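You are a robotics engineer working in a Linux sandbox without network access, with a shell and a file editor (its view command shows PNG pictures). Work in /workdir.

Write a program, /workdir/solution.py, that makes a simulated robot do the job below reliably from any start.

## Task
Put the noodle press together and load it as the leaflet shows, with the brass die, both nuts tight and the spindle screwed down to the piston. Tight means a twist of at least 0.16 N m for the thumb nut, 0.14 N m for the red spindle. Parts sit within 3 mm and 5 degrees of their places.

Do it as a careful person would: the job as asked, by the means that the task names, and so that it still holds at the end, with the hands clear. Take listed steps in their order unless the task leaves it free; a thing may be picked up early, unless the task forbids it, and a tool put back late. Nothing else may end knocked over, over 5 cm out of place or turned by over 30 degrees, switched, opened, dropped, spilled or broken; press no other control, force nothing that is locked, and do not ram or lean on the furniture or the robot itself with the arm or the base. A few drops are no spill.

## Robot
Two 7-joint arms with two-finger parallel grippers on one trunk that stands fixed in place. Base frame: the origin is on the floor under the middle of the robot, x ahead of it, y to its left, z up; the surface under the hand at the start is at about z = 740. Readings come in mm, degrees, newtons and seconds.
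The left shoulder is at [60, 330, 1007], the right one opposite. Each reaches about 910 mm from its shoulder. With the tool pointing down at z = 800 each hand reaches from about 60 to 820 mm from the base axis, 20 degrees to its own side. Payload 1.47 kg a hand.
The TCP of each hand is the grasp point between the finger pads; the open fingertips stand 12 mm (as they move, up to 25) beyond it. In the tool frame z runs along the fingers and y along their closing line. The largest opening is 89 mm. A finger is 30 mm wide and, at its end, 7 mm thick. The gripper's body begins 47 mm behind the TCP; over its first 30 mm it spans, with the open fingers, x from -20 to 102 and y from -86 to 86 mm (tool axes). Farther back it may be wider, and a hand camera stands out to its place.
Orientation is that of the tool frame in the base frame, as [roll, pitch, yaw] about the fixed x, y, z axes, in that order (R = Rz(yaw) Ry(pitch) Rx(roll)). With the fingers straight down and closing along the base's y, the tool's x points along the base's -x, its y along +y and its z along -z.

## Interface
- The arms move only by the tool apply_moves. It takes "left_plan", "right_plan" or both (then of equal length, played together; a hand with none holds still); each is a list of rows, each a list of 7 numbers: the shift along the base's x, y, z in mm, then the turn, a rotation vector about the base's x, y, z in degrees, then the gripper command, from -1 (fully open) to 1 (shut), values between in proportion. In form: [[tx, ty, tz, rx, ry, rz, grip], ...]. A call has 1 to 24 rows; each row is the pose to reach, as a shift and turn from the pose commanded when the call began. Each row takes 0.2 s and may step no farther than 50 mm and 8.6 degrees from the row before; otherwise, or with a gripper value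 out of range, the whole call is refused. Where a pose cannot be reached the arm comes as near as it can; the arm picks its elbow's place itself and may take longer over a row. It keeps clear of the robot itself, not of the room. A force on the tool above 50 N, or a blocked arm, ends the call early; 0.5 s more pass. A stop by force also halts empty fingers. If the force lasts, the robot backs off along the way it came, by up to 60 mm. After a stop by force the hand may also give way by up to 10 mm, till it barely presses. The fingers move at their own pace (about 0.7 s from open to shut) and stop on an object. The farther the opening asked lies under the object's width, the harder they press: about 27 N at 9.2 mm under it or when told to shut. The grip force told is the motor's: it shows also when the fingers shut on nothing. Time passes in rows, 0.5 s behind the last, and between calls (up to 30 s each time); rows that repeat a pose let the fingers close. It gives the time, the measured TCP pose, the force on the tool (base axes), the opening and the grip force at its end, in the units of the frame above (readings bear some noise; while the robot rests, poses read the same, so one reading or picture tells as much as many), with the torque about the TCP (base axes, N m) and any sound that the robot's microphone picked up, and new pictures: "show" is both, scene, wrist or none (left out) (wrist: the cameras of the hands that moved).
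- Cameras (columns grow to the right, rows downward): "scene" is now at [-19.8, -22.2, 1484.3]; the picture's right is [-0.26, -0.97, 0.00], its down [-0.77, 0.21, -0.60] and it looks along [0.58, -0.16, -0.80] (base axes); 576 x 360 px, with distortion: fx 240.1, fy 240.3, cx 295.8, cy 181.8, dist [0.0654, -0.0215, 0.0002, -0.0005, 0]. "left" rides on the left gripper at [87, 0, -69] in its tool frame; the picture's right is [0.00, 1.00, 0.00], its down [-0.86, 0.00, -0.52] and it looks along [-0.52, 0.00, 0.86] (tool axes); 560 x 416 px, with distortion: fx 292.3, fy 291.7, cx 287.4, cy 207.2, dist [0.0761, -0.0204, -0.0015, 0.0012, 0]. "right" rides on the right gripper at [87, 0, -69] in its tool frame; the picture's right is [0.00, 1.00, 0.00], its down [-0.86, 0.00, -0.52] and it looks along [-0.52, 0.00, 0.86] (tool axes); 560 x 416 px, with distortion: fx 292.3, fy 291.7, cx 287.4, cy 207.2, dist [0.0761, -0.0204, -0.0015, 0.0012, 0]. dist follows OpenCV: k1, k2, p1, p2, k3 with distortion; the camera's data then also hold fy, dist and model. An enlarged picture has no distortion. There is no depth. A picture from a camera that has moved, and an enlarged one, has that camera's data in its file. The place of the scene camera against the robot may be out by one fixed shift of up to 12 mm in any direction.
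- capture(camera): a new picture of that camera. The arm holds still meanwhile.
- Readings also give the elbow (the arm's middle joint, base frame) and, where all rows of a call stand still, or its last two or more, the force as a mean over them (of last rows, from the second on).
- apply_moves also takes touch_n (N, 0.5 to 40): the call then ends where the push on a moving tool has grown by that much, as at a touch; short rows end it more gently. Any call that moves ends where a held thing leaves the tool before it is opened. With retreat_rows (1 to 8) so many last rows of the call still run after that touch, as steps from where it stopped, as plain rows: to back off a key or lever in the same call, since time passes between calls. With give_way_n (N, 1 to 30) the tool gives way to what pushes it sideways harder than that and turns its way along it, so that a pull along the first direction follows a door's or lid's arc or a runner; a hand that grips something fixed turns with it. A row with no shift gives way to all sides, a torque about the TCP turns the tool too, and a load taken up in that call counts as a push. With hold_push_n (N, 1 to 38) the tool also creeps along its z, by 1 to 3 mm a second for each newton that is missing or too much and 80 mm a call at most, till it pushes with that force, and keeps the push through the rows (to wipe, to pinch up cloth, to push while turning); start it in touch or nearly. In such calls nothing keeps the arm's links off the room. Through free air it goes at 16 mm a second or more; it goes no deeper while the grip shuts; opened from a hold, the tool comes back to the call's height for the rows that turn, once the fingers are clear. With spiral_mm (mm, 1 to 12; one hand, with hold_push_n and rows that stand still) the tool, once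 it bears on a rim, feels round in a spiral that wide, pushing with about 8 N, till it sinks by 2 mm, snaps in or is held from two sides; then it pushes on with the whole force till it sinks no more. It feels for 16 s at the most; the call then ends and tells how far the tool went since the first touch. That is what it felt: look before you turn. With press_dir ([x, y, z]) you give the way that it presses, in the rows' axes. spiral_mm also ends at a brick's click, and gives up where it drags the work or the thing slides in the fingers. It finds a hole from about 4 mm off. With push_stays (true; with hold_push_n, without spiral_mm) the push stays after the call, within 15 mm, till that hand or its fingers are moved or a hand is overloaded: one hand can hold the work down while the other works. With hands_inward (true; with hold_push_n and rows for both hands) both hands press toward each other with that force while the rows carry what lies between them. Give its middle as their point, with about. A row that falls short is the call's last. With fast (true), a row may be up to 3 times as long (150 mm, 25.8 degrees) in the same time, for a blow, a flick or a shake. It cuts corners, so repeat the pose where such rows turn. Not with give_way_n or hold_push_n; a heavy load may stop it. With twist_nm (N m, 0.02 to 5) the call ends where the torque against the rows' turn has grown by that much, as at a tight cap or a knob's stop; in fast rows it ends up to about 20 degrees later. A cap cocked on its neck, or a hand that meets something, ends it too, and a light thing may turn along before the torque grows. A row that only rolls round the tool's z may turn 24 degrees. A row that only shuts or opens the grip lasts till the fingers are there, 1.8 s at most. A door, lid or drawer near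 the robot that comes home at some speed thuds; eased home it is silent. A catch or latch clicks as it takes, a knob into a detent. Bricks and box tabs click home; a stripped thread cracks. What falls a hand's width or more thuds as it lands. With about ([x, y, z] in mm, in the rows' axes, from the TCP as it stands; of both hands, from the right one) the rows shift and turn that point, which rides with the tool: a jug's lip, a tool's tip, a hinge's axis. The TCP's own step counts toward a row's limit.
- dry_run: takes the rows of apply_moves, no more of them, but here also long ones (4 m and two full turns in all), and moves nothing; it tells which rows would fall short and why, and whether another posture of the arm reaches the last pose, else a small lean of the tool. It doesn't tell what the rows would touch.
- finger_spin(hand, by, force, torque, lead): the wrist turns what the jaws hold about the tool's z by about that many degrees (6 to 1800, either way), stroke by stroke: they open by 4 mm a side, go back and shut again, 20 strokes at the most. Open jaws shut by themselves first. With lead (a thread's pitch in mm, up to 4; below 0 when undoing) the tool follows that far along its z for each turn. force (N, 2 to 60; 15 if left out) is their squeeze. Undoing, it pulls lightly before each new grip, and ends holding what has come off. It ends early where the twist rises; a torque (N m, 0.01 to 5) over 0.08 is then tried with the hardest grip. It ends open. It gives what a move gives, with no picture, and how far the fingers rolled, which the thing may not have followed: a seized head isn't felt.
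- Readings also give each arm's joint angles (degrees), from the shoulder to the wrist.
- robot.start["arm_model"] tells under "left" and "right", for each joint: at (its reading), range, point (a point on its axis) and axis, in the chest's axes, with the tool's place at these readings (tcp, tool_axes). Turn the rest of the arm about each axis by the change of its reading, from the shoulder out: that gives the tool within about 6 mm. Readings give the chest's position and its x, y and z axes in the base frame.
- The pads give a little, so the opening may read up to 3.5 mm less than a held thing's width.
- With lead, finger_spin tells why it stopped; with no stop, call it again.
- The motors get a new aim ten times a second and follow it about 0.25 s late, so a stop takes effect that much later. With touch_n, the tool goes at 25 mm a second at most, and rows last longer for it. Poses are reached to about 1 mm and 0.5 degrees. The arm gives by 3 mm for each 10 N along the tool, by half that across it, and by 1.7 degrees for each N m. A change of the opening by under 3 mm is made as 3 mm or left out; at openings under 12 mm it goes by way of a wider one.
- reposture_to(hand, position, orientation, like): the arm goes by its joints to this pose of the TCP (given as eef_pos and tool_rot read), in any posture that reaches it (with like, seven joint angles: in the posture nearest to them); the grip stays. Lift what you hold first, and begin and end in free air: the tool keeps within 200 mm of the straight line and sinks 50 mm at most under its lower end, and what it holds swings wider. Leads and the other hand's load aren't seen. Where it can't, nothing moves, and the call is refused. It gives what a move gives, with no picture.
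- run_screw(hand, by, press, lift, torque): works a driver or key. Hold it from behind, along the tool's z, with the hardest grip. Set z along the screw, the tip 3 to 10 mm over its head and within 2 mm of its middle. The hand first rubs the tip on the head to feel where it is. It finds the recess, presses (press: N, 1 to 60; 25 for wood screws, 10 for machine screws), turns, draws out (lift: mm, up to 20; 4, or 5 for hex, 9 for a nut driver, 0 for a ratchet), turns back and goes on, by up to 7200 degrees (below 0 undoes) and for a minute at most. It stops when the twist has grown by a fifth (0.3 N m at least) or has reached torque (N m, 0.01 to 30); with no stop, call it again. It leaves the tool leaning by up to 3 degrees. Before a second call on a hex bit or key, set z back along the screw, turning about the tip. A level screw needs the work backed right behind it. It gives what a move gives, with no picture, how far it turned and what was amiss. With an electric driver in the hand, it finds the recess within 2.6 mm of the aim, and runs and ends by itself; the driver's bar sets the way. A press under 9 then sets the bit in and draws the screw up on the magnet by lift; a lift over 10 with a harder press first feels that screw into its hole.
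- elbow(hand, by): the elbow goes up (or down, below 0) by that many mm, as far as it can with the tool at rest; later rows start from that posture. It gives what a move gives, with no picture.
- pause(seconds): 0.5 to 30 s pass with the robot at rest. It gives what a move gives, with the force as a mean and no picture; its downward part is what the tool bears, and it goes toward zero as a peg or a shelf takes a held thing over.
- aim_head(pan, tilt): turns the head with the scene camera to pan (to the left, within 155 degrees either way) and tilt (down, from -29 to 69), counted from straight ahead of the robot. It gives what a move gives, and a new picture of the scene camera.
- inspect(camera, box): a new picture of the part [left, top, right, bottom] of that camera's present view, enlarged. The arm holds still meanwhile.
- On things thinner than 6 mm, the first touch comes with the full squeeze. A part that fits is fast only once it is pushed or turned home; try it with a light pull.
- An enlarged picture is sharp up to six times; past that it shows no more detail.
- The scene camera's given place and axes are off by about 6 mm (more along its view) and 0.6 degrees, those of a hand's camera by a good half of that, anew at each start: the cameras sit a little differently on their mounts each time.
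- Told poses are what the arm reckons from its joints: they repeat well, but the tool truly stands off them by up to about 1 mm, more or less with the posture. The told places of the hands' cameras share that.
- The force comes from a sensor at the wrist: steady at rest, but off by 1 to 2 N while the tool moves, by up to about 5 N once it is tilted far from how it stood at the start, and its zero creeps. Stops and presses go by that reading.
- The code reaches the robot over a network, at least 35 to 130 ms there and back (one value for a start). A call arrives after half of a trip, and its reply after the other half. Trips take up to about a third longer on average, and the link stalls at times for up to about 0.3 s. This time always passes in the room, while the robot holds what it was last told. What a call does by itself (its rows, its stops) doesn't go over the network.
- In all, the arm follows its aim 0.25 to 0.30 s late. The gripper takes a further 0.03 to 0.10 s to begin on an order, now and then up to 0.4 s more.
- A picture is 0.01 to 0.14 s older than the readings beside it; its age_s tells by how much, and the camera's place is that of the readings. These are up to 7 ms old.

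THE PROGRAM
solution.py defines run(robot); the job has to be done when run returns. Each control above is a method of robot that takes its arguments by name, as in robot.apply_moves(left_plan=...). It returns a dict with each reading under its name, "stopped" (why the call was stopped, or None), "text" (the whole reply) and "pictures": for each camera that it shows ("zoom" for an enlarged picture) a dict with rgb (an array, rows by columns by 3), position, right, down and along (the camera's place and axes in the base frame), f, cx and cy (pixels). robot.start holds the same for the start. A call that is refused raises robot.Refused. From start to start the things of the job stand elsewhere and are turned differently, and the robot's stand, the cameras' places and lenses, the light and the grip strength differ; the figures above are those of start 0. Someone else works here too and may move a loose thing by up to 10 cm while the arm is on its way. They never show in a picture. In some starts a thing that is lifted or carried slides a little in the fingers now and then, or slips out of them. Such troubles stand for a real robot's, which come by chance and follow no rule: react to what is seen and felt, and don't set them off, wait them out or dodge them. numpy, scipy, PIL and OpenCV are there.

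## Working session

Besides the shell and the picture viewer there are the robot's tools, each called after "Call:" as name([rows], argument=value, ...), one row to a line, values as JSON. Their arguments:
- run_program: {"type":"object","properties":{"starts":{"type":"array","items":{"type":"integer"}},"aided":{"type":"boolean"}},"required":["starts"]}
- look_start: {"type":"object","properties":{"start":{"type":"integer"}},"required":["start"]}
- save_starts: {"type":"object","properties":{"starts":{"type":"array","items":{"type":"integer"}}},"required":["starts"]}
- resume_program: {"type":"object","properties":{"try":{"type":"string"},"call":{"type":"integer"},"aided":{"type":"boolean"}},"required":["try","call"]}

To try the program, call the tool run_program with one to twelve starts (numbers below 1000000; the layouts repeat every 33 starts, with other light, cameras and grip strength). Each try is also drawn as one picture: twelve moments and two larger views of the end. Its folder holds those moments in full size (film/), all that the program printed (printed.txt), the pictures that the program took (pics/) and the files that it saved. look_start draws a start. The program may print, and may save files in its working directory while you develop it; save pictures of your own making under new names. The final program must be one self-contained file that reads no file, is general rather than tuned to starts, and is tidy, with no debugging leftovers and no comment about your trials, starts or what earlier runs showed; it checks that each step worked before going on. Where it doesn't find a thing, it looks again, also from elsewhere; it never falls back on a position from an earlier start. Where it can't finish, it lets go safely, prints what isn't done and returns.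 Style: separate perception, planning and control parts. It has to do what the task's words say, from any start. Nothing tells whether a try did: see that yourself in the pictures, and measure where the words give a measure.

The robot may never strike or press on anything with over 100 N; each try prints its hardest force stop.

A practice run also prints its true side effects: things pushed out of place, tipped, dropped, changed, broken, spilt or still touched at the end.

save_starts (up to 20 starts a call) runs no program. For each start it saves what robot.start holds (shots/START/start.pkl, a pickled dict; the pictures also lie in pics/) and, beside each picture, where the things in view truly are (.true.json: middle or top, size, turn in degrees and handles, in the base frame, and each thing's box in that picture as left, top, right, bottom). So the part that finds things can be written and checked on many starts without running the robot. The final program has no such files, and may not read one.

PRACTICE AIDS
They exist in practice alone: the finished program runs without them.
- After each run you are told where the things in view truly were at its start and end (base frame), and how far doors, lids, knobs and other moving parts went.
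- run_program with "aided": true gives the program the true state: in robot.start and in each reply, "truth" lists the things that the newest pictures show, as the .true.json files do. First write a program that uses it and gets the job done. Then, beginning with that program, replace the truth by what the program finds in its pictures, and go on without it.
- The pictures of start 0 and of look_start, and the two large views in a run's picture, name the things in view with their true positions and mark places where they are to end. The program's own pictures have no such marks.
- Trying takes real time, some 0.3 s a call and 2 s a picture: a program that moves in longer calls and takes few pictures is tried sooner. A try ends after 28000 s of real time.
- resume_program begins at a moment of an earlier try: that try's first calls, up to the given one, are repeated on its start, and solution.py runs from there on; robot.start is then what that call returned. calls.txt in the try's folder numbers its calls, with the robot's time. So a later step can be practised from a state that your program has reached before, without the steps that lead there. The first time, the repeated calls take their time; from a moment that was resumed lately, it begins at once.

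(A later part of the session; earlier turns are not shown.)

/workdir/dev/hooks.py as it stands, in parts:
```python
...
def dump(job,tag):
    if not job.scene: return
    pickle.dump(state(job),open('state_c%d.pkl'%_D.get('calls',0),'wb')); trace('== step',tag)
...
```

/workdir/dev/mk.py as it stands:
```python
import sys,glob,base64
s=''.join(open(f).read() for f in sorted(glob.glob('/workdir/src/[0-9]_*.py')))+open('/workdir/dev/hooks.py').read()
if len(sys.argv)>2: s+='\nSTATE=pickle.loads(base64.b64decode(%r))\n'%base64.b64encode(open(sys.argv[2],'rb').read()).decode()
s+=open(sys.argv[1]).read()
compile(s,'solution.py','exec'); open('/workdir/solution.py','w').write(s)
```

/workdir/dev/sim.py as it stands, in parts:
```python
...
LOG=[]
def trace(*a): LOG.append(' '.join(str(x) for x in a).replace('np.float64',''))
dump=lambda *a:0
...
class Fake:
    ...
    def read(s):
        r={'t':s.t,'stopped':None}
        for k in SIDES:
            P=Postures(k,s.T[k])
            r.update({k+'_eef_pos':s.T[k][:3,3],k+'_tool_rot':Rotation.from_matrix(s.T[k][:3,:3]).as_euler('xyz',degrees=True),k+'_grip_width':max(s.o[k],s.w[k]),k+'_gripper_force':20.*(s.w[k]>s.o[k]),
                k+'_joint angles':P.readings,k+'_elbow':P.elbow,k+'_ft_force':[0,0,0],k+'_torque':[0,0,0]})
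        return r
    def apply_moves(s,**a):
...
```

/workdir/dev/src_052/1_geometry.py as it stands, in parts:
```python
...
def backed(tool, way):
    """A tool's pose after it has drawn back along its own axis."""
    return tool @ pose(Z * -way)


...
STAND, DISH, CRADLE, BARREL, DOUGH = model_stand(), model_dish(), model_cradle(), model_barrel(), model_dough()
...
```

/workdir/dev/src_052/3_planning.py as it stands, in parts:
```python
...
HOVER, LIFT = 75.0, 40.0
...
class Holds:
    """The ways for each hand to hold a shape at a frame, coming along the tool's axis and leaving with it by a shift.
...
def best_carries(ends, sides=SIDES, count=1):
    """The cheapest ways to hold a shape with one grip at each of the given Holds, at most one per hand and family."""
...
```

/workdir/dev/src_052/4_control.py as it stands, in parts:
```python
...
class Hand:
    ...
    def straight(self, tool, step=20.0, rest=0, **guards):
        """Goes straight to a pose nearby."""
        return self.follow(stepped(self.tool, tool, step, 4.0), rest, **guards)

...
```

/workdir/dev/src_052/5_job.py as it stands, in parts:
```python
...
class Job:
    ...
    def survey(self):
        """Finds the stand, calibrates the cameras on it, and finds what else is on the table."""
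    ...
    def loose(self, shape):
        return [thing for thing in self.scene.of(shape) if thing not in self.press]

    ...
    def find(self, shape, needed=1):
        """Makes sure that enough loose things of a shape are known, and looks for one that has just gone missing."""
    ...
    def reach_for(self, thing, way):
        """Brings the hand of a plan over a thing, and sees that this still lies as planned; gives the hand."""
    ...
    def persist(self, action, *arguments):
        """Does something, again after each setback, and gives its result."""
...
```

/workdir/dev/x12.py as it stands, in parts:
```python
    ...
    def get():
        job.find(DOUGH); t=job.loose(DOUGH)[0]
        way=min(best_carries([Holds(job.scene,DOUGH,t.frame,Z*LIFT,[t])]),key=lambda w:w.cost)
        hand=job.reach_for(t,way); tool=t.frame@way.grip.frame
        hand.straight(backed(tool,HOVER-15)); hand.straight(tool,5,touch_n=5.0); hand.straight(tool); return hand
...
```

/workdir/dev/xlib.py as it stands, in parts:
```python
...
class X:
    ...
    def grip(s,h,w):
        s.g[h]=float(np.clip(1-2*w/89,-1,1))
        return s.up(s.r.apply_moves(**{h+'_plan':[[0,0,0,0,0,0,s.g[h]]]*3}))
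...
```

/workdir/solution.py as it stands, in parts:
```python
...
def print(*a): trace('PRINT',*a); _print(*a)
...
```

```bash
cd /workdir && cp dev/sol_052.py solution.py; cat > dev/rec.py <<'EOF'
import json,glob,sys,numpy as np
R={f.split('start')[1].split('/')[0]:json.load(open(f)) for f in sorted(glob.glob(f'runs/{sys.argv[1]}_*/rec.json'))}
print('    ',*[f'{k:24s}' for k in R])
for i in range(len(next(iter(R.values())))):
    row=[]
    for k,r in R.items():
        sq,o,*c=r[i]; w=[x[1] for x in c]; F=[x[2] for x in c]
        st=''.join(str(j) for j,x in enumerate(c) if x[3])
        row.append(f"{c[0][0]-o[0]:.1f} {w[0]:.1f}>{w[-1]:.1f} {np.mean(F[2:]):.1f}{'^%.0f'%max(F) if max(F)>np.median(F)+1.5 else ''}{'!'+st if st else ''}".ljust(24))
    print(sq,'',*row)
EOF
python3 dev/rec.py 057
```

```text
     106                      127                      14                       17                       23                       64                      
3.5  1.2 35.3>35.3 2.3        1.2 36.4>36.4 1.6        1.7 36.0>36.0 1.3        1.2 35.3>35.3 2.1        1.3 36.4>36.4 1.6        1.2 36.0>36.0 1.8       
3.5  1.3 36.0>36.0 1.8        1.2 36.0>36.0 1.4        2.0 36.9>36.3 0.3!0      1.8 35.7>35.7 2.0        1.2 36.0>36.0 1.4        1.2 36.4>36.4 1.4       
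3.5  1.3 36.5>36.5 1.1        1.9 36.8>36.4 1.4!0      1.2 36.0>36.0 1.0        1.3 36.0>36.0 1.8        1.8 36.4>36.0 1.7        1.2 35.2>35.2 1.9       
4.0  1.2 36.0>36.0 1.4        1.2 36.0>36.0 1.3        1.2 35.1>35.1 1.5        1.2 35.7>36.0 1.9        1.2 36.0>36.0 1.9        1.2 36.0>36.0 1.9       
4.0  1.2 35.5>35.5 1.9        1.2 35.6>35.6 1.8        1.2 35.7>35.7 1.0        1.4 35.3>35.3 2.4        2.2 36.0>36.0 1.4!0      1.7 36.0>36.0 0.9!0     
4.0  1.4 35.3>35.3 2.2        1.7 35.6>35.6 1.7!1      1.2 35.7>35.7 1.1        1.2 35.7>35.7 1.8        1.2 36.0>36.0 1.7        1.2 35.6>35.6 1.1       
4.5  1.4 34.8>34.8 2.4        1.2 35.6>35.6 1.6        1.2 35.1>35.1 1.1        1.4 35.7>35.7 2.0        1.2 35.6>35.6 2.0        1.2 35.2>35.2 1.7       
4.5  1.2 35.5>35.5 1.8        1.7 35.6>35.6 1.7        1.2 34.5>33.9 1.8        1.2 35.3>35.3 2.2        1.2 35.6>35.3 2.0        1.2 34.4>34.4 2.2       
4.5  1.3 35.3>35.3 1.9        1.2 35.6>35.6 2.1        1.2 34.5>34.5 1.9        1.8 35.3>35.3 1.4!0      1.9 35.3>35.3 2.0^5!1    1.6 35.6>35.2 1.4^4!0   
5.0  1.2 35.3>35.3 2.1        1.4 35.2>35.2 2.4        1.2 34.8>34.8 1.6        1.2 34.6>34.6 1.7        1.2 34.9>34.9 2.1        1.3 34.8>34.8 1.4       
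5.0  1.5 34.8>34.8 2.4        1.4 35.2>35.2 2.2        1.2 33.9>33.9 2.2        1.3 33.9>33.9 2.4        1.2 34.9>34.9 2.0        1.4 34.0>34.0 2.0       
5.0  1.5 34.3>34.3 3.2        1.4 35.2>35.2 2.6        1.2 34.5>34.5 1.5        1.4 33.9>33.9 2.4        1.8 35.3>35.3 1.9        1.4 34.0>34.0 2.1       
5.5  1.7 34.8>34.3 1.5!0      1.2 34.8>34.8 2.5        1.2 33.9>33.9 2.0        1.9 34.3>34.3 2.0        1.4 34.9>34.9 1.7        1.8 36.4>34.0 1.6!0     
5.5  1.4 34.1>34.1 1.6        1.4 34.8>34.8 2.6        1.7 35.7>33.6 2.6^4!0    1.2 33.2>33.2 2.8        1.2 34.9>34.9 2.0        1.6 33.5>33.5 1.5       
5.5  1.2 34.3>34.3 1.4        1.4 34.8>34.8 2.4        1.2 34.5>34.5 1.5        1.3 33.9>33.9 2.4        1.5 34.6>34.6 2.2        1.2 34.0>34.0 1.3       
6.0  1.3 34.1>34.1 1.8        1.7 34.8>34.8 2.5        1.2 33.9>33.9 2.1        1.3 33.2>33.2 2.9        1.4 34.6>34.6 2.2        1.4 33.5>33.5 1.6       
6.0  1.2 33.6>33.6 1.7        1.2 34.4>34.8 2.8        1.2 33.9>33.9 2.2        1.2 33.9>33.9 2.1        1.2 33.8>33.8 2.4        1.4 32.8>32.8 2.1       
6.0  1.7 34.3>34.1 1.0!012    1.2 34.4>34.8 3.1        1.2 33.6>33.6 2.3        1.5 33.9>33.9 2.3        1.2 33.8>33.8 2.1        1.8 34.0>34.0 0.7!0     
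6.5  1.3 33.1>33.1 1.2        1.4 34.0>34.0 3.5        1.2 33.6>33.6 2.5        1.2 33.6>33.9 2.5        1.4 33.8>33.8 2.3        1.4 32.8>32.8 1.7       
6.5  1.4 32.9>32.9 1.6        1.4 34.0>34.0 3.1        1.2 33.6>33.6 2.7        1.2 33.6>33.6 2.6        1.4 33.8>33.8 2.7        1.4 33.2>33.2 1.0       
6.5  1.2 33.1>33.1 1.4        1.2 34.4>34.4 3.3        1.2 33.6>33.3 3.1        1.3 33.6>33.6 2.6        1.5 33.8>33.8 2.5        1.4 32.5>32.5 1.4       
7.0  1.2 32.9>32.9 1.8        1.2 33.6>33.6 3.8        1.2 33.3>33.3 2.5        2.0 33.6>33.2 2.5^5!0    2.7 33.8>33.1 1.3^4!0    1.7 33.5>31.6 2.2!0     
7.0  1.4 32.4>32.9 1.9        1.5 34.0>34.0 3.4        1.2 33.3>33.3 2.6        1.2 33.2>33.2 2.5        1.4 32.8>32.8 1.9        1.7 33.2>32.5 1.0!01    
7.0  1.2 32.4>32.4 1.9        1.5 34.0>34.0 3.1        1.3 33.3>33.3 2.9        1.4 33.2>33.2 2.8        1.8 33.1>33.1 1.5        1.1 32.0>32.0 1.5       
7.5  1.3 32.4>32.4 2.3        1.4 33.6>33.6 4.0        1.4 32.4>32.4 3.9        1.5 33.2>33.2 2.8        1.2 32.8>32.8 1.7        1.1 31.2>31.2 2.1       
7.5  1.6 32.9>31.9 1.6^4!0    1.4 33.2>33.2 4.3        1.2 32.7>32.7 3.2        1.5 32.9>32.9 2.8        1.2 32.8>32.8 2.0        1.2 31.2>31.2 2.5       
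7.5  1.7 32.9>32.9 1.3!0      1.2 33.6>33.6 4.0        1.4 32.7>32.7 3.0        1.4 32.9>32.9 2.7        1.2 32.4>32.4 2.1        1.7 32.5>32.0 1.6!0     
8.0  1.2 31.2>31.2 2.2        1.2 33.2>33.2 4.3        1.7 32.4>32.4 3.8        1.7 33.2>31.8 2.4^5!0    1.3 32.4>32.4 2.1        1.2 31.6>31.6 1.8       
8.0  1.2 31.7>31.7 1.6        1.2 32.8>32.8 4.7        1.2 32.7>32.7 3.5        1.2 31.8>31.8 2.8        1.2 32.4>32.4 2.4        1.7 32.0>31.6 1.6^3!0   
8.0  1.4 30.7>30.7 2.4        1.2 33.2>33.6 4.2        1.4 32.7>32.7 3.1        1.5 31.8>31.8 2.5        1.4 32.4>32.4 2.2        1.5 31.2>31.2 1.9       
8.5  1.2 31.7>31.7 1.9        1.7 33.2>33.2 4.5        1.4 32.4>32.4 3.9        1.4 31.5>31.8 2.5        1.5 32.4>31.3 1.8^7!1    1.7 32.0>31.6 0.8!0     
8.5  1.2 31.2>31.2 1.9        1.5 32.8>32.8 4.9        1.7 31.5>31.5 5.2        1.4 31.5>31.5 2.5        1.4 31.7>31.7 1.7        1.2 31.2>31.2 1.6       
8.5  1.7 31.9>31.2 2.1!0      1.2 32.8>32.8 5.3        1.2 32.1>32.1 4.1        1.5 31.5>31.5 2.5        1.2 31.7>31.3 1.6        1.7 31.2>31.2 1.6!0     
9.0  1.5 30.7>30.7 2.3        1.4 32.4>32.8 5.0        1.4 31.5>32.1 4.6        1.8 30.8>30.8 3.6        1.2 31.3>31.3 2.1        1.2 30.8>30.8 1.8       
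9.0  1.3 30.7>30.7 2.3        1.4 32.4>32.4 5.3        2.1 31.2>31.5 4.3^10     1.8 31.5>31.1 2.1^4!0    1.4 31.0>31.0 1.9        1.7 31.6>30.4 1.8^4!0   
9.0  1.7 30.7>30.7 1.7!0      1.4 32.4>32.4 5.5        1.2 32.4>32.4 4.2        1.2 30.8>30.8 2.2        1.9 31.3>31.3 1.8        1.7 31.2>30.8 1.5!0     
```

```bash
cd /workdir && for s in 64 106 23 17; do n=$(wc -l < runs/057_start$s/calls.txt); echo $s $n $((n-253)); done; sed -n 38,48p runs/057_start64/calls.txt; cat > dev/x13.py <<'EOF'
import numpy as np, json
def run(robot):
    S=min(('left','right'),key=lambda s:robot.start[s+'_eef_pos'][2]); print(S,robot.start[S+'_eef_pos'],robot.start[S+'_tool_rot'])
    last=[robot.start['t']]
    def to(w,n=2):
        s=robot.apply_moves(**{S+'_plan':[[0,0,0,0,0,0,1-2*w/89.]]*n})
        d=s['t']-last[0]; last[0]=s['t']
        return [d,s[S+'_grip_width'],s[S+'_gripper_force'],bool(s['stopped'])]
    for scheme,n in SCHEMES:
        out=[]
        for i in range(n):
            to(53.4); c=[to(w) for w in scheme]+[to(scheme[-1]) for _ in range(2)]
            st=''.join(str(j) for j,x in enumerate(c) if x[3]); k=len(scheme)-1
            out.append(f"{c[k][0]:.1f}:{c[-1][1]}/{np.mean([x[2] for x in c[k:]]):.1f}{'!'+st if st else ''}")
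        print(scheme,*out)
    to(53.4)
SCHEMES=[((41,34.4),24),((41,37.6,34.4),20),((34.4,),16)]
EOF
cp dev/x13.py solution.py
```

```text
64 297 44
106 296 43
23 298 45
17 297 44
38 76.2 s inspect
39 77.3 s inspect
40 104.4 s apply_moves
41 104.5 s inspect
42 105.6 s apply_moves
43 108.8 s apply_moves
44 109.6 s apply_moves
45 110.6 s apply_moves
46 111.8 s apply_moves
47 112.8 s apply_moves
48 113.8 s apply_moves
```

Call:
resume_program(try="057_start64", call=44)

```text
start 64: the program ran to its end; ended at 448 s after 305 calls; force stops 0; side effects: press dough broken; picture: runs/058_start64/film.png
truly, at the start (base frame, mm): noodle press stand middle [507.0, 79.0, 847.0], turned -149.0 degrees; noodle dish middle [433.0, 268.0, 759.0], turned -56.0 degrees; wooden cradle middle [584.0, 361.0, 748.0], turned -92.0 degrees; brass die middle [442.0, 376.0, 750.0], turned -88.0 degrees; steel barrel middle [342.0, -287.0, 775.0], turned 62.0 degrees; rice dough middle [735.0, -249.0, 766.0], turned 117.0 degrees; piston middle [421.0, -195.0, 757.0], turned -11.0 degrees; cross bar middle [546.0, -393.0, 749.0], turned 6.0 degrees; thumb nut middle [506.0, -203.0, 748.0], turned 13.0 degrees; thumb nut middle [593.0, -97.0, 748.0], turned -49.0 degrees; red spindle middle [446.0, -91.0, 756.0], turned -24.0 degrees; dough board middle [436.0, -285.0, 742.0], turned -91.0 degrees; spindle rest middle [616.0, -273.0, 755.0], turned -91.0 degrees; slotted steel die middle [441.0, 465.0, 750.0], turned -91.0 degrees; noodle press leaflet middle [831.0, 231.0, 873.0], turned -78.0 degrees
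truly, at the end (base frame, mm): noodle press stand middle [507.0, 79.0, 847.0], turned -149.0 degrees; noodle dish middle [433.0, 268.0, 759.0], turned -56.0 degrees; wooden cradle middle [584.0, 361.0, 748.0], turned -92.0 degrees; brass die middle [442.0, 376.0, 750.0], turned -88.0 degrees; steel barrel middle [342.0, -287.0, 775.0], turned 62.0 degrees; rice dough middle [735.0, -251.0, 766.0], turned 123.0 degrees; piston middle [421.0, -195.0, 757.0], turned -11.0 degrees; cross bar middle [546.0, -393.0, 749.0], turned 6.0 degrees; thumb nut middle [506.0, -203.0, 748.0], turned 13.0 degrees; thumb nut middle [593.0, -97.0, 748.0], turned -49.0 degrees; red spindle middle [446.0, -91.0, 756.0], turned -24.0 degrees; spindle rest middle [616.0, -273.0, 755.0], turned -91.0 degrees; dough board middle [436.0, -285.0, 742.0], turned -91.0 degrees
right [732.7, -250.2, 801.7] [179.7, -4.6, 0.2]
(41, 34.4) 1.2:34.8/2.4 2.0:34.4/0.4!1 1.2:34.8/0.6 1.2:34.8/0.5 1.2:35.2/0.5 1.2:34.4/0.3 1.2:34.4/0.5 1.2:34.8/0.4 1.2:34.8/0.3 1.2:34.8/0.5 1.2:34.0/0.6 1.2:34.4/0.4 1.2:34.8/0.6 1.2:34.8/0.9 1.2:35.2/0.6 1.2:34.4/0.8 1.2:34.8/0.8 1.2:35.2/0.9 1.2:34.4/0.8 1.3:34.4/0.6 1.2:34.8/0.4 1.2:35.2/0.4 1.2:34.4/0.7 1.2:34.8/0.9
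(41, 37.6, 34.4) 1.0:34.8/0.6 1.0:35.2/0.5 1.0:34.4/0.6 1.0:34.8/1.0 1.0:35.2/0.9 1.0:34.4/0.8 1.2:34.4/0.8 1.0:34.8/0.9 1.1:35.2/0.7 1.0:34.4/0.6 1.0:34.4/0.5 1.0:34.8/0.9 1.0:34.8/0.9 1.0:34.4/0.7 1.0:34.4/0.5 1.0:34.8/0.5 1.0:35.2/0.5 1.0:34.4/1.1 1.5:34.8/0.8 1.0:34.8/0.6
(34.4,) 1.2:34.0/1.0 1.2:34.4/0.8 1.2:34.8/0.8 1.2:35.2/0.9 1.2:34.4/0.9 1.2:34.8/0.9 1.2:34.8/0.8 1.2:35.2/0.5 1.2:34.4/0.8 1.2:34.8/1.0 1.2:34.8/0.6 1.2:35.2/0.7 1.2:34.4/0.6 1.2:34.8/0.4 1.2:34.8/0.9 1.2:34.8/0.6
```

```bash
cd /workdir && cat > solution.py <<'EOF'
import numpy as np, cv2
def g(w): return 1-2*w/89.0
def run(robot):
    s=robot.start
    def pr(tag,s): print(tag, s.get('t'), s.get('left_grip_width'), s.get('left_gripper_force'), s.get('left_ft_force'), s['stopped'])
    s=robot.apply_moves(left_plan=[[0,0,3,0,0,0,g(32.9)]]); pr('close',s)
    P=[robot.inspect(camera='left',box=[160,150,420,343]) for _ in range(18)]
    pr('p',robot.pause(seconds=0.5)); print(P[0]['text'][:300], [p['pictures']['zoom'].get('age_s') for p in P])
    ims=[cv2.resize(np.array(p['pictures']['zoom']['rgb'],np.uint8)[...,::-1],(280,208),interpolation=cv2.INTER_AREA) for p in P]
    cv2.imwrite('seq.png',np.hstack([np.vstack(ims[i:i+3]) for i in range(0,18,3)]))
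EOF
```

```text
(no output)
```

Call:
resume_program(try="052_start127", call=159)

```text
start 127: the program ran to its end; ended at 310 s after 20 calls; force stops 0; side effects: press dough broken; press dough is still touched; picture: runs/059_start127/film.png
truly, at the start (base frame, mm): noodle press stand middle [496.0, 160.0, 847.0], turned 102.0 degrees; noodle dish middle [401.0, 433.0, 759.0], turned -27.0 degrees; wooden cradle middle [556.0, 451.0, 748.0], turned 94.0 degrees; brass die middle [633.0, 280.0, 750.0], turned -20.0 degrees; steel barrel middle [493.0, -278.0, 775.0], turned -34.0 degrees; rice dough middle [720.0, 160.0, 766.0], turned -174.0 degrees; piston middle [393.0, 94.0, 757.0], turned -116.0 degrees; cross bar middle [564.0, -141.0, 749.0], turned 87.0 degrees; thumb nut middle [687.0, 37.0, 748.0], turned -149.0 degrees; thumb nut middle [433.0, -54.0, 748.0], turned 51.0 degrees; red spindle middle [826.0, -70.0, 756.0], turned 75.0 degrees; dough board middle [477.0, -157.0, 742.0], turned -81.0 degrees; spindle rest middle [653.0, -115.0, 755.0], turned -81.0 degrees
truly, at the end (base frame, mm): noodle press stand middle [496.0, 160.0, 847.0], turned 102.0 degrees; noodle dish middle [496.0, 161.0, 783.0], turned -68.0 degrees; wooden cradle middle [496.0, 160.0, 824.0], turned -78.0 degrees; brass die middle [497.0, 161.0, 834.0], turned -52.0 degrees; steel barrel middle [497.0, 161.0, 872.0], turned 97.0 degrees; rice dough middle [720.0, 161.0, 767.0], turned -174.0 degrees; piston middle [393.0, 94.0, 757.0], turned -116.0 degrees; cross bar middle [564.0, -141.0, 749.0], turned 87.0 degrees; thumb nut middle [687.0, 37.0, 748.0], turned -149.0 degrees; thumb nut middle [433.0, -54.0, 748.0], turned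 51.0 degrees; red spindle middle [826.0, -70.0, 756.0], turned 75.0 degrees; spindle rest middle [653.0, -115.0, 755.0], turned -81.0 degrees; noodle press leaflet middle [791.0, 459.0, 873.0], turned -78.0 degrees; dough board middle [477.0, -157.0, 742.0], turned -81.0 degrees
close 307.0 34.4 3.0 [0.4, 0.1, 0.0] None
p 310.1 33.6 2.1 [0.5, -0.1, 0.4] None
2.16 times; it has an f, cx and cy of its own [0.025, 0.022, 0.042, 0.052, 0.052, 0.039, 0.039, 0.049, 0.026, 0.036, 0.037, 0.047, 0.024, 0.044, 0.021, 0.041, 0.051, 0.028]
```

View /workdir/runs/059_start127/seq.png

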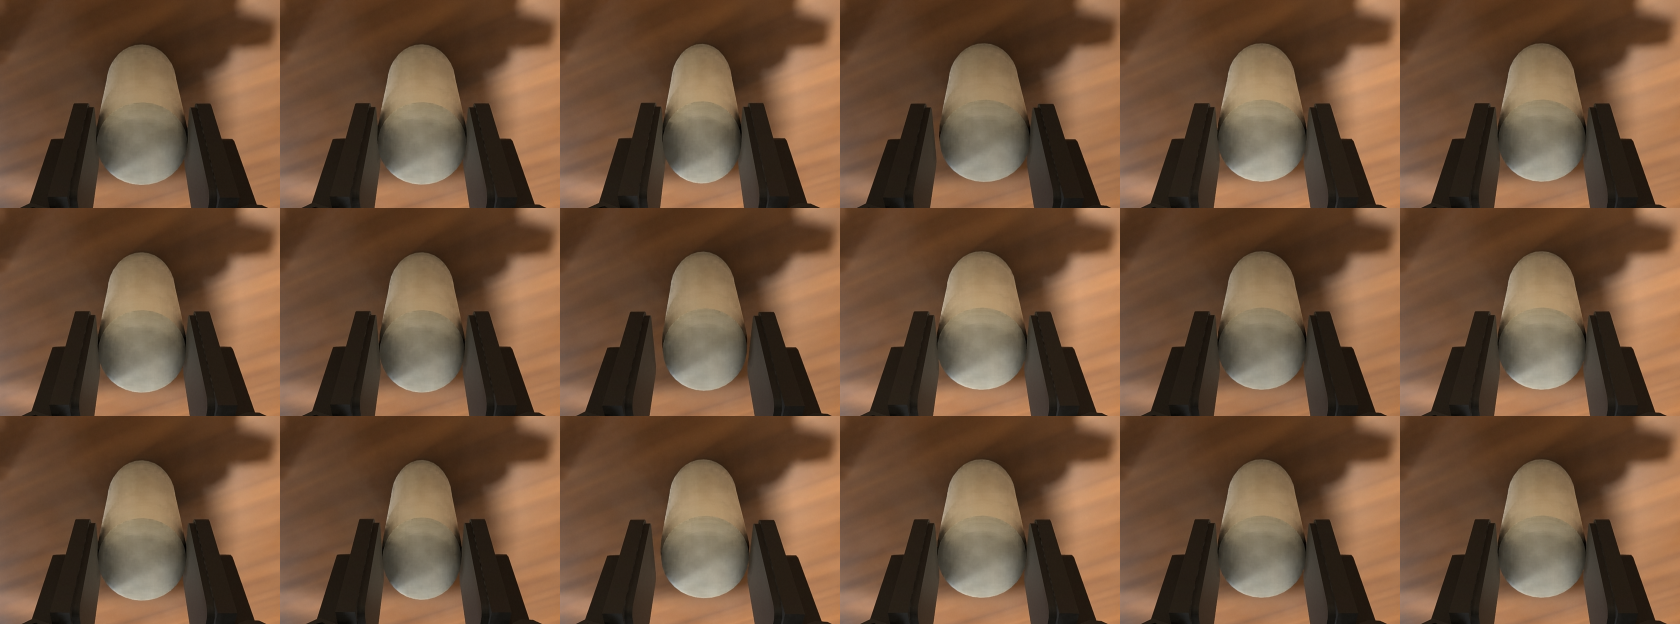

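```bash
cd /workdir && tail -22 runs/059_start127/calls.txt | awk '{printf "%s ", $2}'; ls runs/059_start127/pics | head -50 | tr '\n' ' '
```

```text
304.7 305.7 307.0 307.1 307.3 307.4 307.5 307.6 307.7 307.8 307.9 308.0 308.1 308.2 308.4 308.5 308.6 308.7 308.8 308.9 309.0 310.1 191_zoom.json 191_zoom.png 192_zoom.json 192_zoom.png 193_zoom.json 193_zoom.png 194_zoom.json 194_zoom.png 195_zoom.json 195_zoom.png 196_zoom.json 196_zoom.png 197_zoom.json 197_zoom.png 198_zoom.json 198_zoom.png 199_zoom.json 199_zoom.png 200_zoom.json 200_zoom.png 201_zoom.json 201_zoom.png 202_zoom.json 202_zoom.png 203_zoom.json 203_zoom.png 204_zoom.json 204_zoom.png 205_zoom.json 205_zoom.png 206_zoom.json 206_zoom.png 207_zoom.json 207_zoom.png 208_zoom.json 208_zoom.png 
```

```bash
cd /workdir && cat > dev/x12.py <<'EOF'
# dev only: close on the dough again and again
def run(robot):
    import json
    job=Job(robot); job.survey(); rec=[]
    def get():
        job.find(DOUGH); t=job.loose(DOUGH)[0]
        way=min(best_carries([Holds(job.scene,DOUGH,t.frame,Z*LIFT,[t])]),key=lambda w:w.cost)
        hand=job.reach_for(t,way); tool=t.frame@way.grip.frame
        hand.straight(backed(tool,HOVER-15)); hand.straight(tool,5,touch_n=5.0); hand.straight(tool); return hand
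    hand=job.persist(get); S=hand.side
    def rows(R):
        s=robot.apply_moves(**{S+'_plan':[[0,0,z,0,0,0,1-2*w/89.] for z,w in R]})
        return [s['t'],s[S+'_grip_width'],s[S+'_gripper_force'],bool(s['stopped'])]
    to=lambda w,n=2:rows([(0,w)]*n)
    X=34.6; rng=np.random.default_rng(1)
    SCH={'A':[0],'B':[7,0],'C':[6.2,3.1,0],'F':[3.1,0],'G':[4.2,0],'L':[1.6]}
    for i in range(20):
        for k in rng.permutation(list(SCH)):
            r=[str(k),X,to(53.4)]+[to(X+d) for d in SCH[k]]+[to(X+SCH[k][-1],n) for n in (6,2,2)]
            rec.append(r)
            if k!='L': X=float(np.clip(X+(np.mean([x[2] for x in r[-3:]])-2.3)*0.8,22,35))
        json.dump(rec,open('rec.json','w'))
    to(53.4); print(S)
    os._exit(1)
EOF
python3 dev/mk.py dev/x12.py
```

```text
(no output)
```

Call:
run_program(starts=[106,64,23,17], aided=true)

```text
start 106: the program crashed; ended at 1022 s after 744 calls; force stops 0; side effects: press dough broken; picture: runs/060_start106/film.png
truly, at the start (base frame, mm): noodle press stand middle [534.0, 280.0, 847.0], turned -69.0 degrees; noodle dish middle [351.0, 393.0, 759.0], turned -7.0 degrees; wooden cradle middle [513.0, 577.0, 748.0], turned 137.0 degrees; brass die middle [322.0, 515.0, 750.0], turned -59.0 degrees; steel barrel middle [662.0, 309.0, 775.0], turned 25.0 degrees; rice dough middle [629.0, -154.0, 766.0], turned 108.0 degrees; piston middle [375.0, 242.0, 757.0], turned -52.0 degrees; cross bar middle [557.0, 98.0, 749.0], turned 24.0 degrees; thumb nut middle [441.0, 29.0, 748.0], turned 14.0 degrees; thumb nut middle [721.0, 139.0, 748.0], turned -67.0 degrees; red spindle middle [701.0, -132.0, 756.0], turned 92.0 degrees; dough board middle [526.0, -106.0, 742.0], turned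 -75.0 degrees; spindle rest middle [696.0, -47.0, 755.0], turned -75.0 degrees; slotted steel die middle [333.0, 618.0, 750.0], turned -75.0 degrees
truly, at the end (base frame, mm): noodle press stand middle [534.0, 280.0, 847.0], turned -69.0 degrees; noodle dish middle [351.0, 393.0, 759.0], turned -7.0 degrees; wooden cradle middle [513.0, 577.0, 748.0], turned 137.0 degrees; brass die middle [322.0, 515.0, 750.0], turned -59.0 degrees; steel barrel middle [662.0, 309.0, 775.0], turned 25.0 degrees; rice dough middle [642.0, -151.0, 766.0], turned 118.0 degrees; piston middle [375.0, 242.0, 757.0], turned -52.0 degrees; cross bar middle [557.0, 98.0, 749.0], turned 24.0 degrees; thumb nut middle [441.0, 29.0, 748.0], turned 14.0 degrees; thumb nut middle [721.0, 139.0, 748.0], turned -67.0 degrees; red spindle middle [701.0, -132.0, 756.0], turned 92.0 degrees; dough board middle [526.0, -106.0, 742.0], turned -75.0 degrees; spindle rest middle [696.0, -47.0, 755.0], turned -75.0 degrees
right

start 64: the program crashed; ended at 1000 s after 745 calls; force stops 0; side effects: press dough broken; picture: runs/060_start64/film.png
truly, at the start (base frame, mm): noodle press stand middle [507.0, 79.0, 847.0], turned -149.0 degrees; noodle dish middle [433.0, 268.0, 759.0], turned -56.0 degrees; wooden cradle middle [584.0, 361.0, 748.0], turned -92.0 degrees; brass die middle [442.0, 376.0, 750.0], turned -88.0 degrees; steel barrel middle [342.0, -287.0, 775.0], turned 62.0 degrees; rice dough middle [735.0, -249.0, 766.0], turned 117.0 degrees; piston middle [421.0, -195.0, 757.0], turned -11.0 degrees; cross bar middle [546.0, -393.0, 749.0], turned 6.0 degrees; thumb nut middle [506.0, -203.0, 748.0], turned 13.0 degrees; thumb nut middle [593.0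, -97.0, 748.0], turned -49.0 degrees; red spindle middle [446.0, -91.0, 756.0], turned -24.0 degrees; dough board middle [436.0, -285.0, 742.0], turned -91.0 degrees; spindle rest middle [616.0, -273.0, 755.0], turned -91.0 degrees; slotted steel die middle [441.0, 465.0, 750.0], turned -91.0 degrees; noodle press leaflet middle [831.0, 231.0, 873.0], turned -78.0 degrees
truly, at the end (base frame, mm): noodle press stand middle [507.0, 79.0, 847.0], turned -149.0 degrees; noodle dish middle [433.0, 268.0, 759.0], turned -56.0 degrees; wooden cradle middle [584.0, 361.0, 748.0], turned -92.0 degrees; brass die middle [442.0, 376.0, 750.0], turned -88.0 degrees; steel barrel middle [342.0, -287.0, 775.0], turned 62.0 degrees; rice dough middle [748.0, -248.0, 766.0], turned 124.0 degrees; piston middle [421.0, -195.0, 757.0], turned -11.0 degrees; cross bar middle [546.0, -393.0, 749.0], turned 6.0 degrees; thumb nut middle [506.0, -203.0, 748.0], turned 13.0 degrees; thumb nut middle [593.0, -97.0, 748.0], turned -49.0 degrees; red spindle middle [446.0, -91.0, 756.0], turned -24.0 degrees; spindle rest middle [616.0, -273.0, 755.0], turned -91.0 degrees; dough board middle [436.0, -285.0, 742.0], turned -91.0 degrees
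right

start 23: the program crashed; ended at 995 s after 746 calls; force stops 0; side effects: press dough broken; picture: runs/060_start23/film.png
truly, at the start (base frame, mm): noodle press stand middle [585.0, 157.0, 847.0], turned -74.0 degrees; noodle dish middle [437.0, 333.0, 759.0], turned -74.0 degrees; wooden cradle middle [582.0, 455.0, 748.0], turned -85.0 degrees; brass die middle [447.0, 197.0, 750.0], turned -26.0 degrees; steel barrel middle [451.0, 82.0, 775.0], turned 24.0 degrees; rice dough middle [741.0, 119.0, 766.0], turned -168.0 degrees; piston middle [549.0, -356.0, 757.0], turned 122.0 degrees; cross bar middle [632.0, -152.0, 749.0], turned 108.0 degrees; thumb nut middle [735.0, -239.0, 748.0], turned -43.0 degrees; thumb nut middle [791.0, 167.0, 748.0], turned 8.0 degrees; red spindle middle [850.0, -262.0, 756.0], turned -57.0 degrees; dough board middle [548.0, -222.0, 742.0], turned -79.0 degrees; spindle rest middle [722.0, -174.0, 755.0], turned -79.0 degrees; slotted steel die middle [404.0, 514.0, 750.0], turned -79.0 degrees
truly, at the end (base frame, mm): noodle press stand middle [585.0, 157.0, 847.0], turned -74.0 degrees; noodle dish middle [437.0, 333.0, 759.0], turned -74.0 degrees; wooden cradle middle [582.0, 455.0, 748.0], turned -85.0 degrees; brass die middle [447.0, 197.0, 750.0], turned -26.0 degrees; steel barrel middle [451.0, 82.0, 775.0], turned 24.0 degrees; rice dough middle [756.0, 114.0, 766.0], turned -162.0 degrees; piston middle [549.0, -356.0, 757.0], turned 122.0 degrees; cross bar middle [632.0, -152.0, 749.0], turned 108.0 degrees; thumb nut middle [735.0, -239.0, 748.0], turned -43.0 degrees; thumb nut middle [791.0, 167.0, 748.0], turned 8.0 degrees; red spindle middle [850.0, -262.0, 756.0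], turned -57.0 degrees; spindle rest middle [722.0, -174.0, 755.0], turned -79.0 degrees; noodle press leaflet middle [820.0, 451.0, 873.0], turned -96.0 degrees; dough board middle [548.0, -222.0, 742.0], turned -79.0 degrees
left

start 17: the program crashed; ended at 1023 s after 745 calls; force stops 0; side effects: press dough broken; picture: runs/060_start17/film.png
truly, at the start (base frame, mm): noodle press stand middle [606.0, 147.0, 847.0], turned -86.0 degrees; noodle dish middle [564.0, 319.0, 759.0], turned -88.0 degrees; wooden cradle middle [719.0, 437.0, 748.0], turned 58.0 degrees; brass die middle [511.0, 415.0, 750.0], turned -85.0 degrees; steel barrel middle [590.0, -50.0, 775.0], turned -133.0 degrees; rice dough middle [645.0, -318.0, 766.0], turned 89.0 degrees; piston middle [738.0, 124.0, 757.0], turned 46.0 degrees; cross bar middle [671.0, -82.0, 749.0], turned 85.0 degrees; thumb nut middle [770.0, -63.0, 748.0], turned 80.0 degrees; thumb nut middle [504.0, 93.0, 748.0], turned -55.0 degrees; red spindle middle [557.0, -265.0, 759.0], turned 63.0 degrees; dough board middle [587.0, -241.0, 742.0], turned -88.0 degrees; slotted steel die middle [558.0, 509.0, 750.0], turned -88.0 degrees
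truly, at the end (base frame, mm): noodle press stand middle [606.0, 147.0, 847.0], turned -86.0 degrees; noodle dish middle [564.0, 319.0, 759.0], turned -88.0 degrees; wooden cradle middle [719.0, 437.0, 748.0], turned 58.0 degrees; brass die middle [511.0, 415.0, 750.0], turned -85.0 degrees; steel barrel middle [590.0, -50.0, 775.0], turned -133.0 degrees; rice dough middle [660.0, -318.0, 766.0], turned 76.0 degrees; piston middle [738.0, 124.0, 757.0], turned 46.0 degrees; cross bar middle [671.0, -82.0, 749.0], turned 85.0 degrees; thumb nut middle [770.0, -63.0, 748.0], turned 80.0 degrees; thumb nut middle [504.0, 93.0, 748.0], turned -55.0 degrees; red spindle middle [557.0, -265.0, 759.0], turned 63.0 degrees; dough board middle [587.0, -241.0, 742.0], turned -88.0 degrees; spindle rest middle [766.0, -220.0, 755.0], turned -88.0 degrees
right
```

```bash
cd /workdir && cp dev/sol_052.py solution.py; cat > dev/rec2.py <<'EOF'
import json,glob,sys,numpy as np,collections
for f in sorted(glob.glob(f'runs/{sys.argv[1]}_*/rec.json')):
    R=json.load(open(f)); print(f,'X',[round(r[1],1) for r in R[::10]])
    ev=[]; F=collections.defaultdict(list)
    for i,(k,X,o,*c) in enumerate(R):
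        d=np.diff([o[0]]+[x[0] for x in c]); st=''.join(str(j) for j,x in enumerate(c) if x[3])
        if st: ev.append(f"{i}{k}!{st}({d[int(st[0])]:.1f},{np.mean([x[2] for x in c[-2:]]):.1f})")
        else: F[k].append(np.mean([x[2] for x in c[-3:]]))
    print('  ',*ev); print('  ',{k:(len(v),round(np.mean(v),1)) for k,v in sorted(F.items())})
EOF
python3 dev/rec2.py 060 | sed 's/np.float64//g'
```

```text
runs/060_start106/rec.json X [34.6, 33.0, 30.8, 28.6, 27.3, 25.7, 24.3, 24.0, 22.3, 22.5, 22.7, 22.6]
   0G!1(1.4,0.8) 11B!1(1.7,2.8) 12B!1(1.6,1.6) 13L!0(1.7,0.9) 14G!1(1.5,1.1) 16C!2(1.5,1.7) 20G!1(1.6,1.4) 23C!2(1.6,1.2) 24B!1(1.7,1.5) 25G!1(1.5,1.9) 26F!1(1.4,2.3) 27L!0(1.7,0.9) 28A!0(1.8,2.2) 34G!12(1.6,1.8) 36F!12(1.5,1.9) 38C!2(1.6,1.4) 39A!0(1.7,1.7) 43F!01(1.7,1.6) 44C!2(1.6,2.3) 50F!1(1.7,1.6) 51B!1(1.7,2.3) 52G!12(1.8,2.0) 53C!2(1.7,2.3) 56G!1(1.4,2.1) 57B!1(1.8,1.8) 58C!2(1.7,2.1) 61C!2(1.6,1.6) 63G!1(1.6,1.8) 64L!0(1.7,1.1) 68G!1(1.6,2.0) 69L!0(1.7,1.1) 71C!2(1.8,1.9) 76C!2(1.7,1.6) 77F!1(1.6,2.3) 78A!0(2.0,1.6) 79F!1(1.8,1.9) 81L!0(1.7,1.1) 85C!23(1.5,1.6) 86F!1(1.5,1.6) 87A!0(1.9,2.1) 90F!1(1.6,1.9) 93G!1(1.4,1.4) 94L!0(1.7,0.6) 99C!23(1.6,1.6) 109L!0(1.7,0.4) 115C!2(1.6,2.2) 116L!1(0.6,1.4)
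   {'A': (16, (2.4)), 'B': (15, (2.2)), 'C': (8, (2.6)), 'F': (12, (2.5)), 'G': (10, (2.1)), 'L': (12, (1.1))}
runs/060_start17/rec.json X [34.6, 31.7, 30.9, 30.4, 30.2, 28.5, 27.3, 26.7, 27.2, 26.3, 26.6, 26.0]
   1A!0(2.0,0.5) 5F!1(1.5,0.8) 9G!1(1.6,1.6) 17F!1(1.7,2.5) 18F!1(1.8,0.9) 20G!1(1.5,2.7) 27L!0(1.6,0.9) 29C!2(1.6,1.9) 35L!0(2.0,1.2) 38C!2(1.3,2.1) 41B!1(1.7,1.5) 44C!2(1.6,1.8) 45G!1(1.6,2.1) 49L!0(2.1,1.0) 52G!1(1.7,1.9) 53C!2(1.5,2.2) 56G!1(1.6,1.9) 58C!2(1.6,2.1) 60F!1(1.6,2.0) 61C!2(1.6,2.4) 66A!0(1.7,1.9) 68G!1(1.6,2.5) 70F!1(1.5,2.4) 75L!0(1.6,0.9) 82G!1(1.7,2.1) 83C!2(1.6,1.9) 85C!2(1.7,1.9) 86F!1(1.6,2.8) 87A!0(1.8,1.7) 88G!1(2.2,2.1) 93G!12(1.5,1.8) 99C!2(1.6,2.0) 100L!0(1.8,0.3) 101F!1(1.7,1.9) 103C!2(1.8,1.2) 106G!2(0.6,1.6) 110G!123(2.0,4.1) 114B!1(1.6,2.0) 115C!23(1.5,2.4) 117G!1(1.5,1.9)
   {'A': (17, (2.2)), 'B': (18, (2.2)), 'C': (9, (2.5)), 'F': (13, (2.6)), 'G': (8, (2.3)), 'L': (15, (1.2))}
runs/060_start23/rec.json X [34.6, 34.2, 33.4, 33.6, 33.9, 33.9, 34.3, 32.5, 31.7, 32.4, 30.2, 30.1]
   2C!1(1.5,2.0) 16C!1(1.5,1.4) 21B!1(2.0,1.9) 30F!0(2.0,2.9) 53C!1(1.4,2.3) 60F!1(1.8,1.1) 86F!0(1.7,2.8) 91B!2(1.0,0.7) 99C!1(1.5,2.8) 103C!1(1.6,2.5) 109L!1(1.3,1.5) 115C!1(1.5,2.2)
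   {'A': (20, (2.0)), 'B': (18, (2.2)), 'C': (14, (2.3)), 'F': (17, (2.3)), 'G': (20, (2.4)), 'L': (19, (1.4))}
runs/060_start64/rec.json X [34.6, 32.4, 30.8, 26.4, 25.3, 24.1, 23.1, 22.5, 22.7, 23.0, 22.0, 22.0]
   2C!2(1.4,1.1) 3B!1(1.6,1.6) 4L!0(1.6,0.7) 5F!1(1.6,1.4) 8L!0(1.6,0.8) 10A!0(1.8,1.1) 11B!1(1.6,2.6) 14G!1(1.5,1.1) 20G!12(1.5,1.3) 21B!1(1.6,1.5) 23C!2(2.0,1.2) 25G!1(1.5,2.0) 26F!12(1.5,1.9) 29C!23(1.5,1.5) 30F!1(1.7,2.5) 33C!3(0.6,1.5) 36F!1(1.6,1.9) 38C!23(1.6,1.8) 40G!1(1.6,1.7) 41B!12(1.6,2.8) 43F!1(1.7,1.9) 44C!2(1.7,1.6) 45G!1(1.7,1.6) 50F!1(1.7,2.3) 51B!1(1.9,2.0) 52G!1(1.9,2.1) 53C!23(1.6,2.2) 54A!0(1.8,2.3) 55L!0(1.7,1.1) 57B!1(1.7,2.2) 58C!2(1.6,2.1) 59F!1(1.7,2.0) 60F!1(1.8,1.8) 61C!23(1.5,2.1) 62B!1(1.8,3.0) 63G!1234(1.6,3.2) 65A!0(2.1,0.9) 66A!0(1.8,2.4) 67B!12(1.7,1.8) 70F!12(1.6,1.6) 71C!34(0.6,2.5) 75L!0(1.6,0.7) 76C!2(1.8,1.8) 77F!1(1.6,2.2) 87A!0(1.7,1.4) 88G!234(0.8,3.1) 89B!1(1.7,1.4) 92A!123(0.5,4.8) 93G!2(0.6,1.0) 95C!3(0.7,1.6) 98G!1(1.8,1.1) 99C!2(1.7,1.5) 101F!1(1.7,2.5) 102F!23(0.7,1.8) 103C!2(1.5,1.2) 106G!1(1.5,1.9) 110G!1(1.4,1.8) 111F!1(1.6,1.9) 113A!0(1.8,2.4) 114B!12(1.6,1.5) 117G!1(1.6,1.6) 119F!1(1.5,1.6)
   {'A': (13, (2.3)), 'B': (10, (1.8)), 'C': (6, (2.4)), 'F': (6, (2.5)), 'G': (7, (2.4)), 'L': (16, (1.1))}
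```

```bash
cd /workdir && cat > dev/x13.py <<'EOF'
import numpy as np, json
def run(robot):
    S=min(('left','right'),key=lambda s:robot.start[s+'_eef_pos'][2]); O={'left':'right','right':'left'}[S]
    def rows(W,other=False,roll=0,**k):
        n=len(W); P={S+'_plan':[[0,0,0,0,0,roll*((n-1-i)%2),1-2*w/89.] for i,w in enumerate(W)]}
        if other: P[O+'_plan']=[[0,0,12*((n-1-i)%2),0,0,0,-1] for i in range(n)]
        s=robot.apply_moves(**P,**k)
        return [s['t'],s[S+'_grip_width'],s[S+'_gripper_force'],bool(s['stopped'])]
    to=lambda w,n=2:rows([w]*n)
    X=34.6; rng=np.random.default_rng(1); rec=[]
    SCH={'Go':lambda:([to(X+4.2),rows([X]*10,other=True)],X),
         'Gr':lambda:([to(X+4.2),rows([X]*10,roll=4)],X),
         'Do':lambda:([rows([X-3.1]+[X]*5,other=True)],X),
         'D':lambda:([rows([X-3.1,X,X])],X),
         'H':lambda:([to(75),to(X)],X),
         'J':lambda:([to(X+4.2),rows([X,X+1.4,X+1.4])],X+1.4),
         'Jo':lambda:([to(X+4.2),rows([X]+[X+1.4]*5,other=True)],X+1.4),
         'G':lambda:([to(X+4.2),to(X)],X)}
    for i in range(14):
        for k in rng.permutation(list(SCH)):
            if k=='G' and i%2: continue
            o=to(53.4); c,w=SCH[k](); r=[str(k),X,o]+c+[to(w,n) for n in (5,1)]
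            rec.append(r); X=float(np.clip(X+(np.mean([x[2] for x in r[-2:]])-2.3)*0.6,22,35))
        json.dump(rec,open('rec.json','w'))
    to(53.4)
EOF
cp dev/x13.py solution.py
```

```text
(no output)
```

Call:
resume_program(try="057_start64", call=44)

```text
start 64: the program ran to its end; ended at 802 s after 498 calls; force stops 0; side effects: press dough broken; picture: runs/061_start64/film.png
truly, at the start (base frame, mm): noodle press stand middle [507.0, 79.0, 847.0], turned -149.0 degrees; noodle dish middle [433.0, 268.0, 759.0], turned -56.0 degrees; wooden cradle middle [584.0, 361.0, 748.0], turned -92.0 degrees; brass die middle [442.0, 376.0, 750.0], turned -88.0 degrees; steel barrel middle [342.0, -287.0, 775.0], turned 62.0 degrees; rice dough middle [735.0, -249.0, 766.0], turned 117.0 degrees; piston middle [421.0, -195.0, 757.0], turned -11.0 degrees; cross bar middle [546.0, -393.0, 749.0], turned 6.0 degrees; thumb nut middle [506.0, -203.0, 748.0], turned 13.0 degrees; thumb nut middle [593.0, -97.0, 748.0], turned -49.0 degrees; red spindle middle [446.0, -91.0, 756.0], turned -24.0 degrees; dough board middle [436.0, -285.0, 742.0], turned -91.0 degrees; spindle rest middle [616.0, -273.0, 755.0], turned -91.0 degrees; slotted steel die middle [441.0, 465.0, 750.0], turned -91.0 degrees; noodle press leaflet middle [831.0, 231.0, 873.0], turned -78.0 degrees
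truly, at the end (base frame, mm): noodle press stand middle [507.0, 79.0, 847.0], turned -149.0 degrees; noodle dish middle [433.0, 268.0, 759.0], turned -56.0 degrees; wooden cradle middle [584.0, 361.0, 748.0], turned -92.0 degrees; brass die middle [442.0, 376.0, 750.0], turned -88.0 degrees; steel barrel middle [342.0, -287.0, 775.0], turned 62.0 degrees; rice dough middle [745.0, -247.0, 766.0], turned 134.0 degrees; piston middle [421.0, -195.0, 757.0], turned -11.0 degrees; cross bar middle [546.0, -393.0, 749.0], turned 6.0 degrees; thumb nut middle [506.0, -203.0, 748.0], turned 13.0 degrees; thumb nut middle [593.0, -97.0, 748.0], turned -49.0 degrees; red spindle middle [446.0, -91.0, 756.0], turned -24.0 degrees; spindle rest middle [616.0, -273.0, 755.0], turned -91.0 degrees; dough board middle [436.0, -285.0, 742.0], turned -91.0 degrees
```

```bash
cd /workdir && cp dev/sol_052.py solution.py; python3 dev/rec2.py 061 | sed 's/np.float64//g'
```

```text
runs/061_start64/rec.json X [34.6, 30.1, 28.5, 26.1, 24.1, 23.6, 22.0, 22.0, 22.0, 22.0, 22.1]
   2Gr!1(1.7,1.4) 3H!1(1.8,1.1) 7G!1(1.9,0.6) 14Go!1(1.8,1.6) 16D!1(0.6,3.7) 19H!1(1.9,1.9) 21G!1(1.6,1.7) 24Gr!12(1.7,2.8) 26H!1(2.1,1.6) 30D!1(0.7,3.5) 33Go!1(1.7,1.9) 34H!1(1.8,2.5) 37Gr!12(1.5,1.9) 41Go!1(1.5,1.7) 44Gr!1(2.0,2.1) 54Do!1(0.7,1.5) 55H!12(1.9,1.4) 85D!2(0.9,4.0) 90H!1(1.8,1.8)
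   {'D': (11, (4.1)), 'Do': (13, (2.0)), 'G': (5, (1.7)), 'Go': (11, (2.3)), 'Gr': (10, (1.7)), 'H': (8, (2.1)), 'J': (14, (1.8)), 'Jo': (14, (1.3))}
```

```bash
cd /workdir && python3 - <<'EOF'
s=open('dev/x12.py').read()
i=s.index("    X=34.6")
s=s[:i]+'''    X=34.2
    for k,n in (('K',45),('M',25),('N',25),('A',15)):
        for i in range(n):
            x=X-1.3*(k=='M'); w=x+1.6*(k!='A')
            r=[k,x,to(53.4)]
            if k=='N': r[-1]=to(x+4.4)
            r+=[rows([(0,x),(0,w),(0,w)]),rows([(z,w) for z in (8,18,28,18,8,0,0)]),to(w,1)]
            rec.append(r)
            if any(c[3] for c in r[3:]): X=float(np.clip(X+(np.mean([x[2] for x in r[-2:]])-2.3)*1.2,22,X))
            json.dump(rec,open('rec.json','w'))
    to(53.4); print(S)
    os._exit(1)
'''
open('dev/x12.py','w').write(s)
EOF
python3 dev/mk.py dev/x12.py
```

```text
(no output)
```

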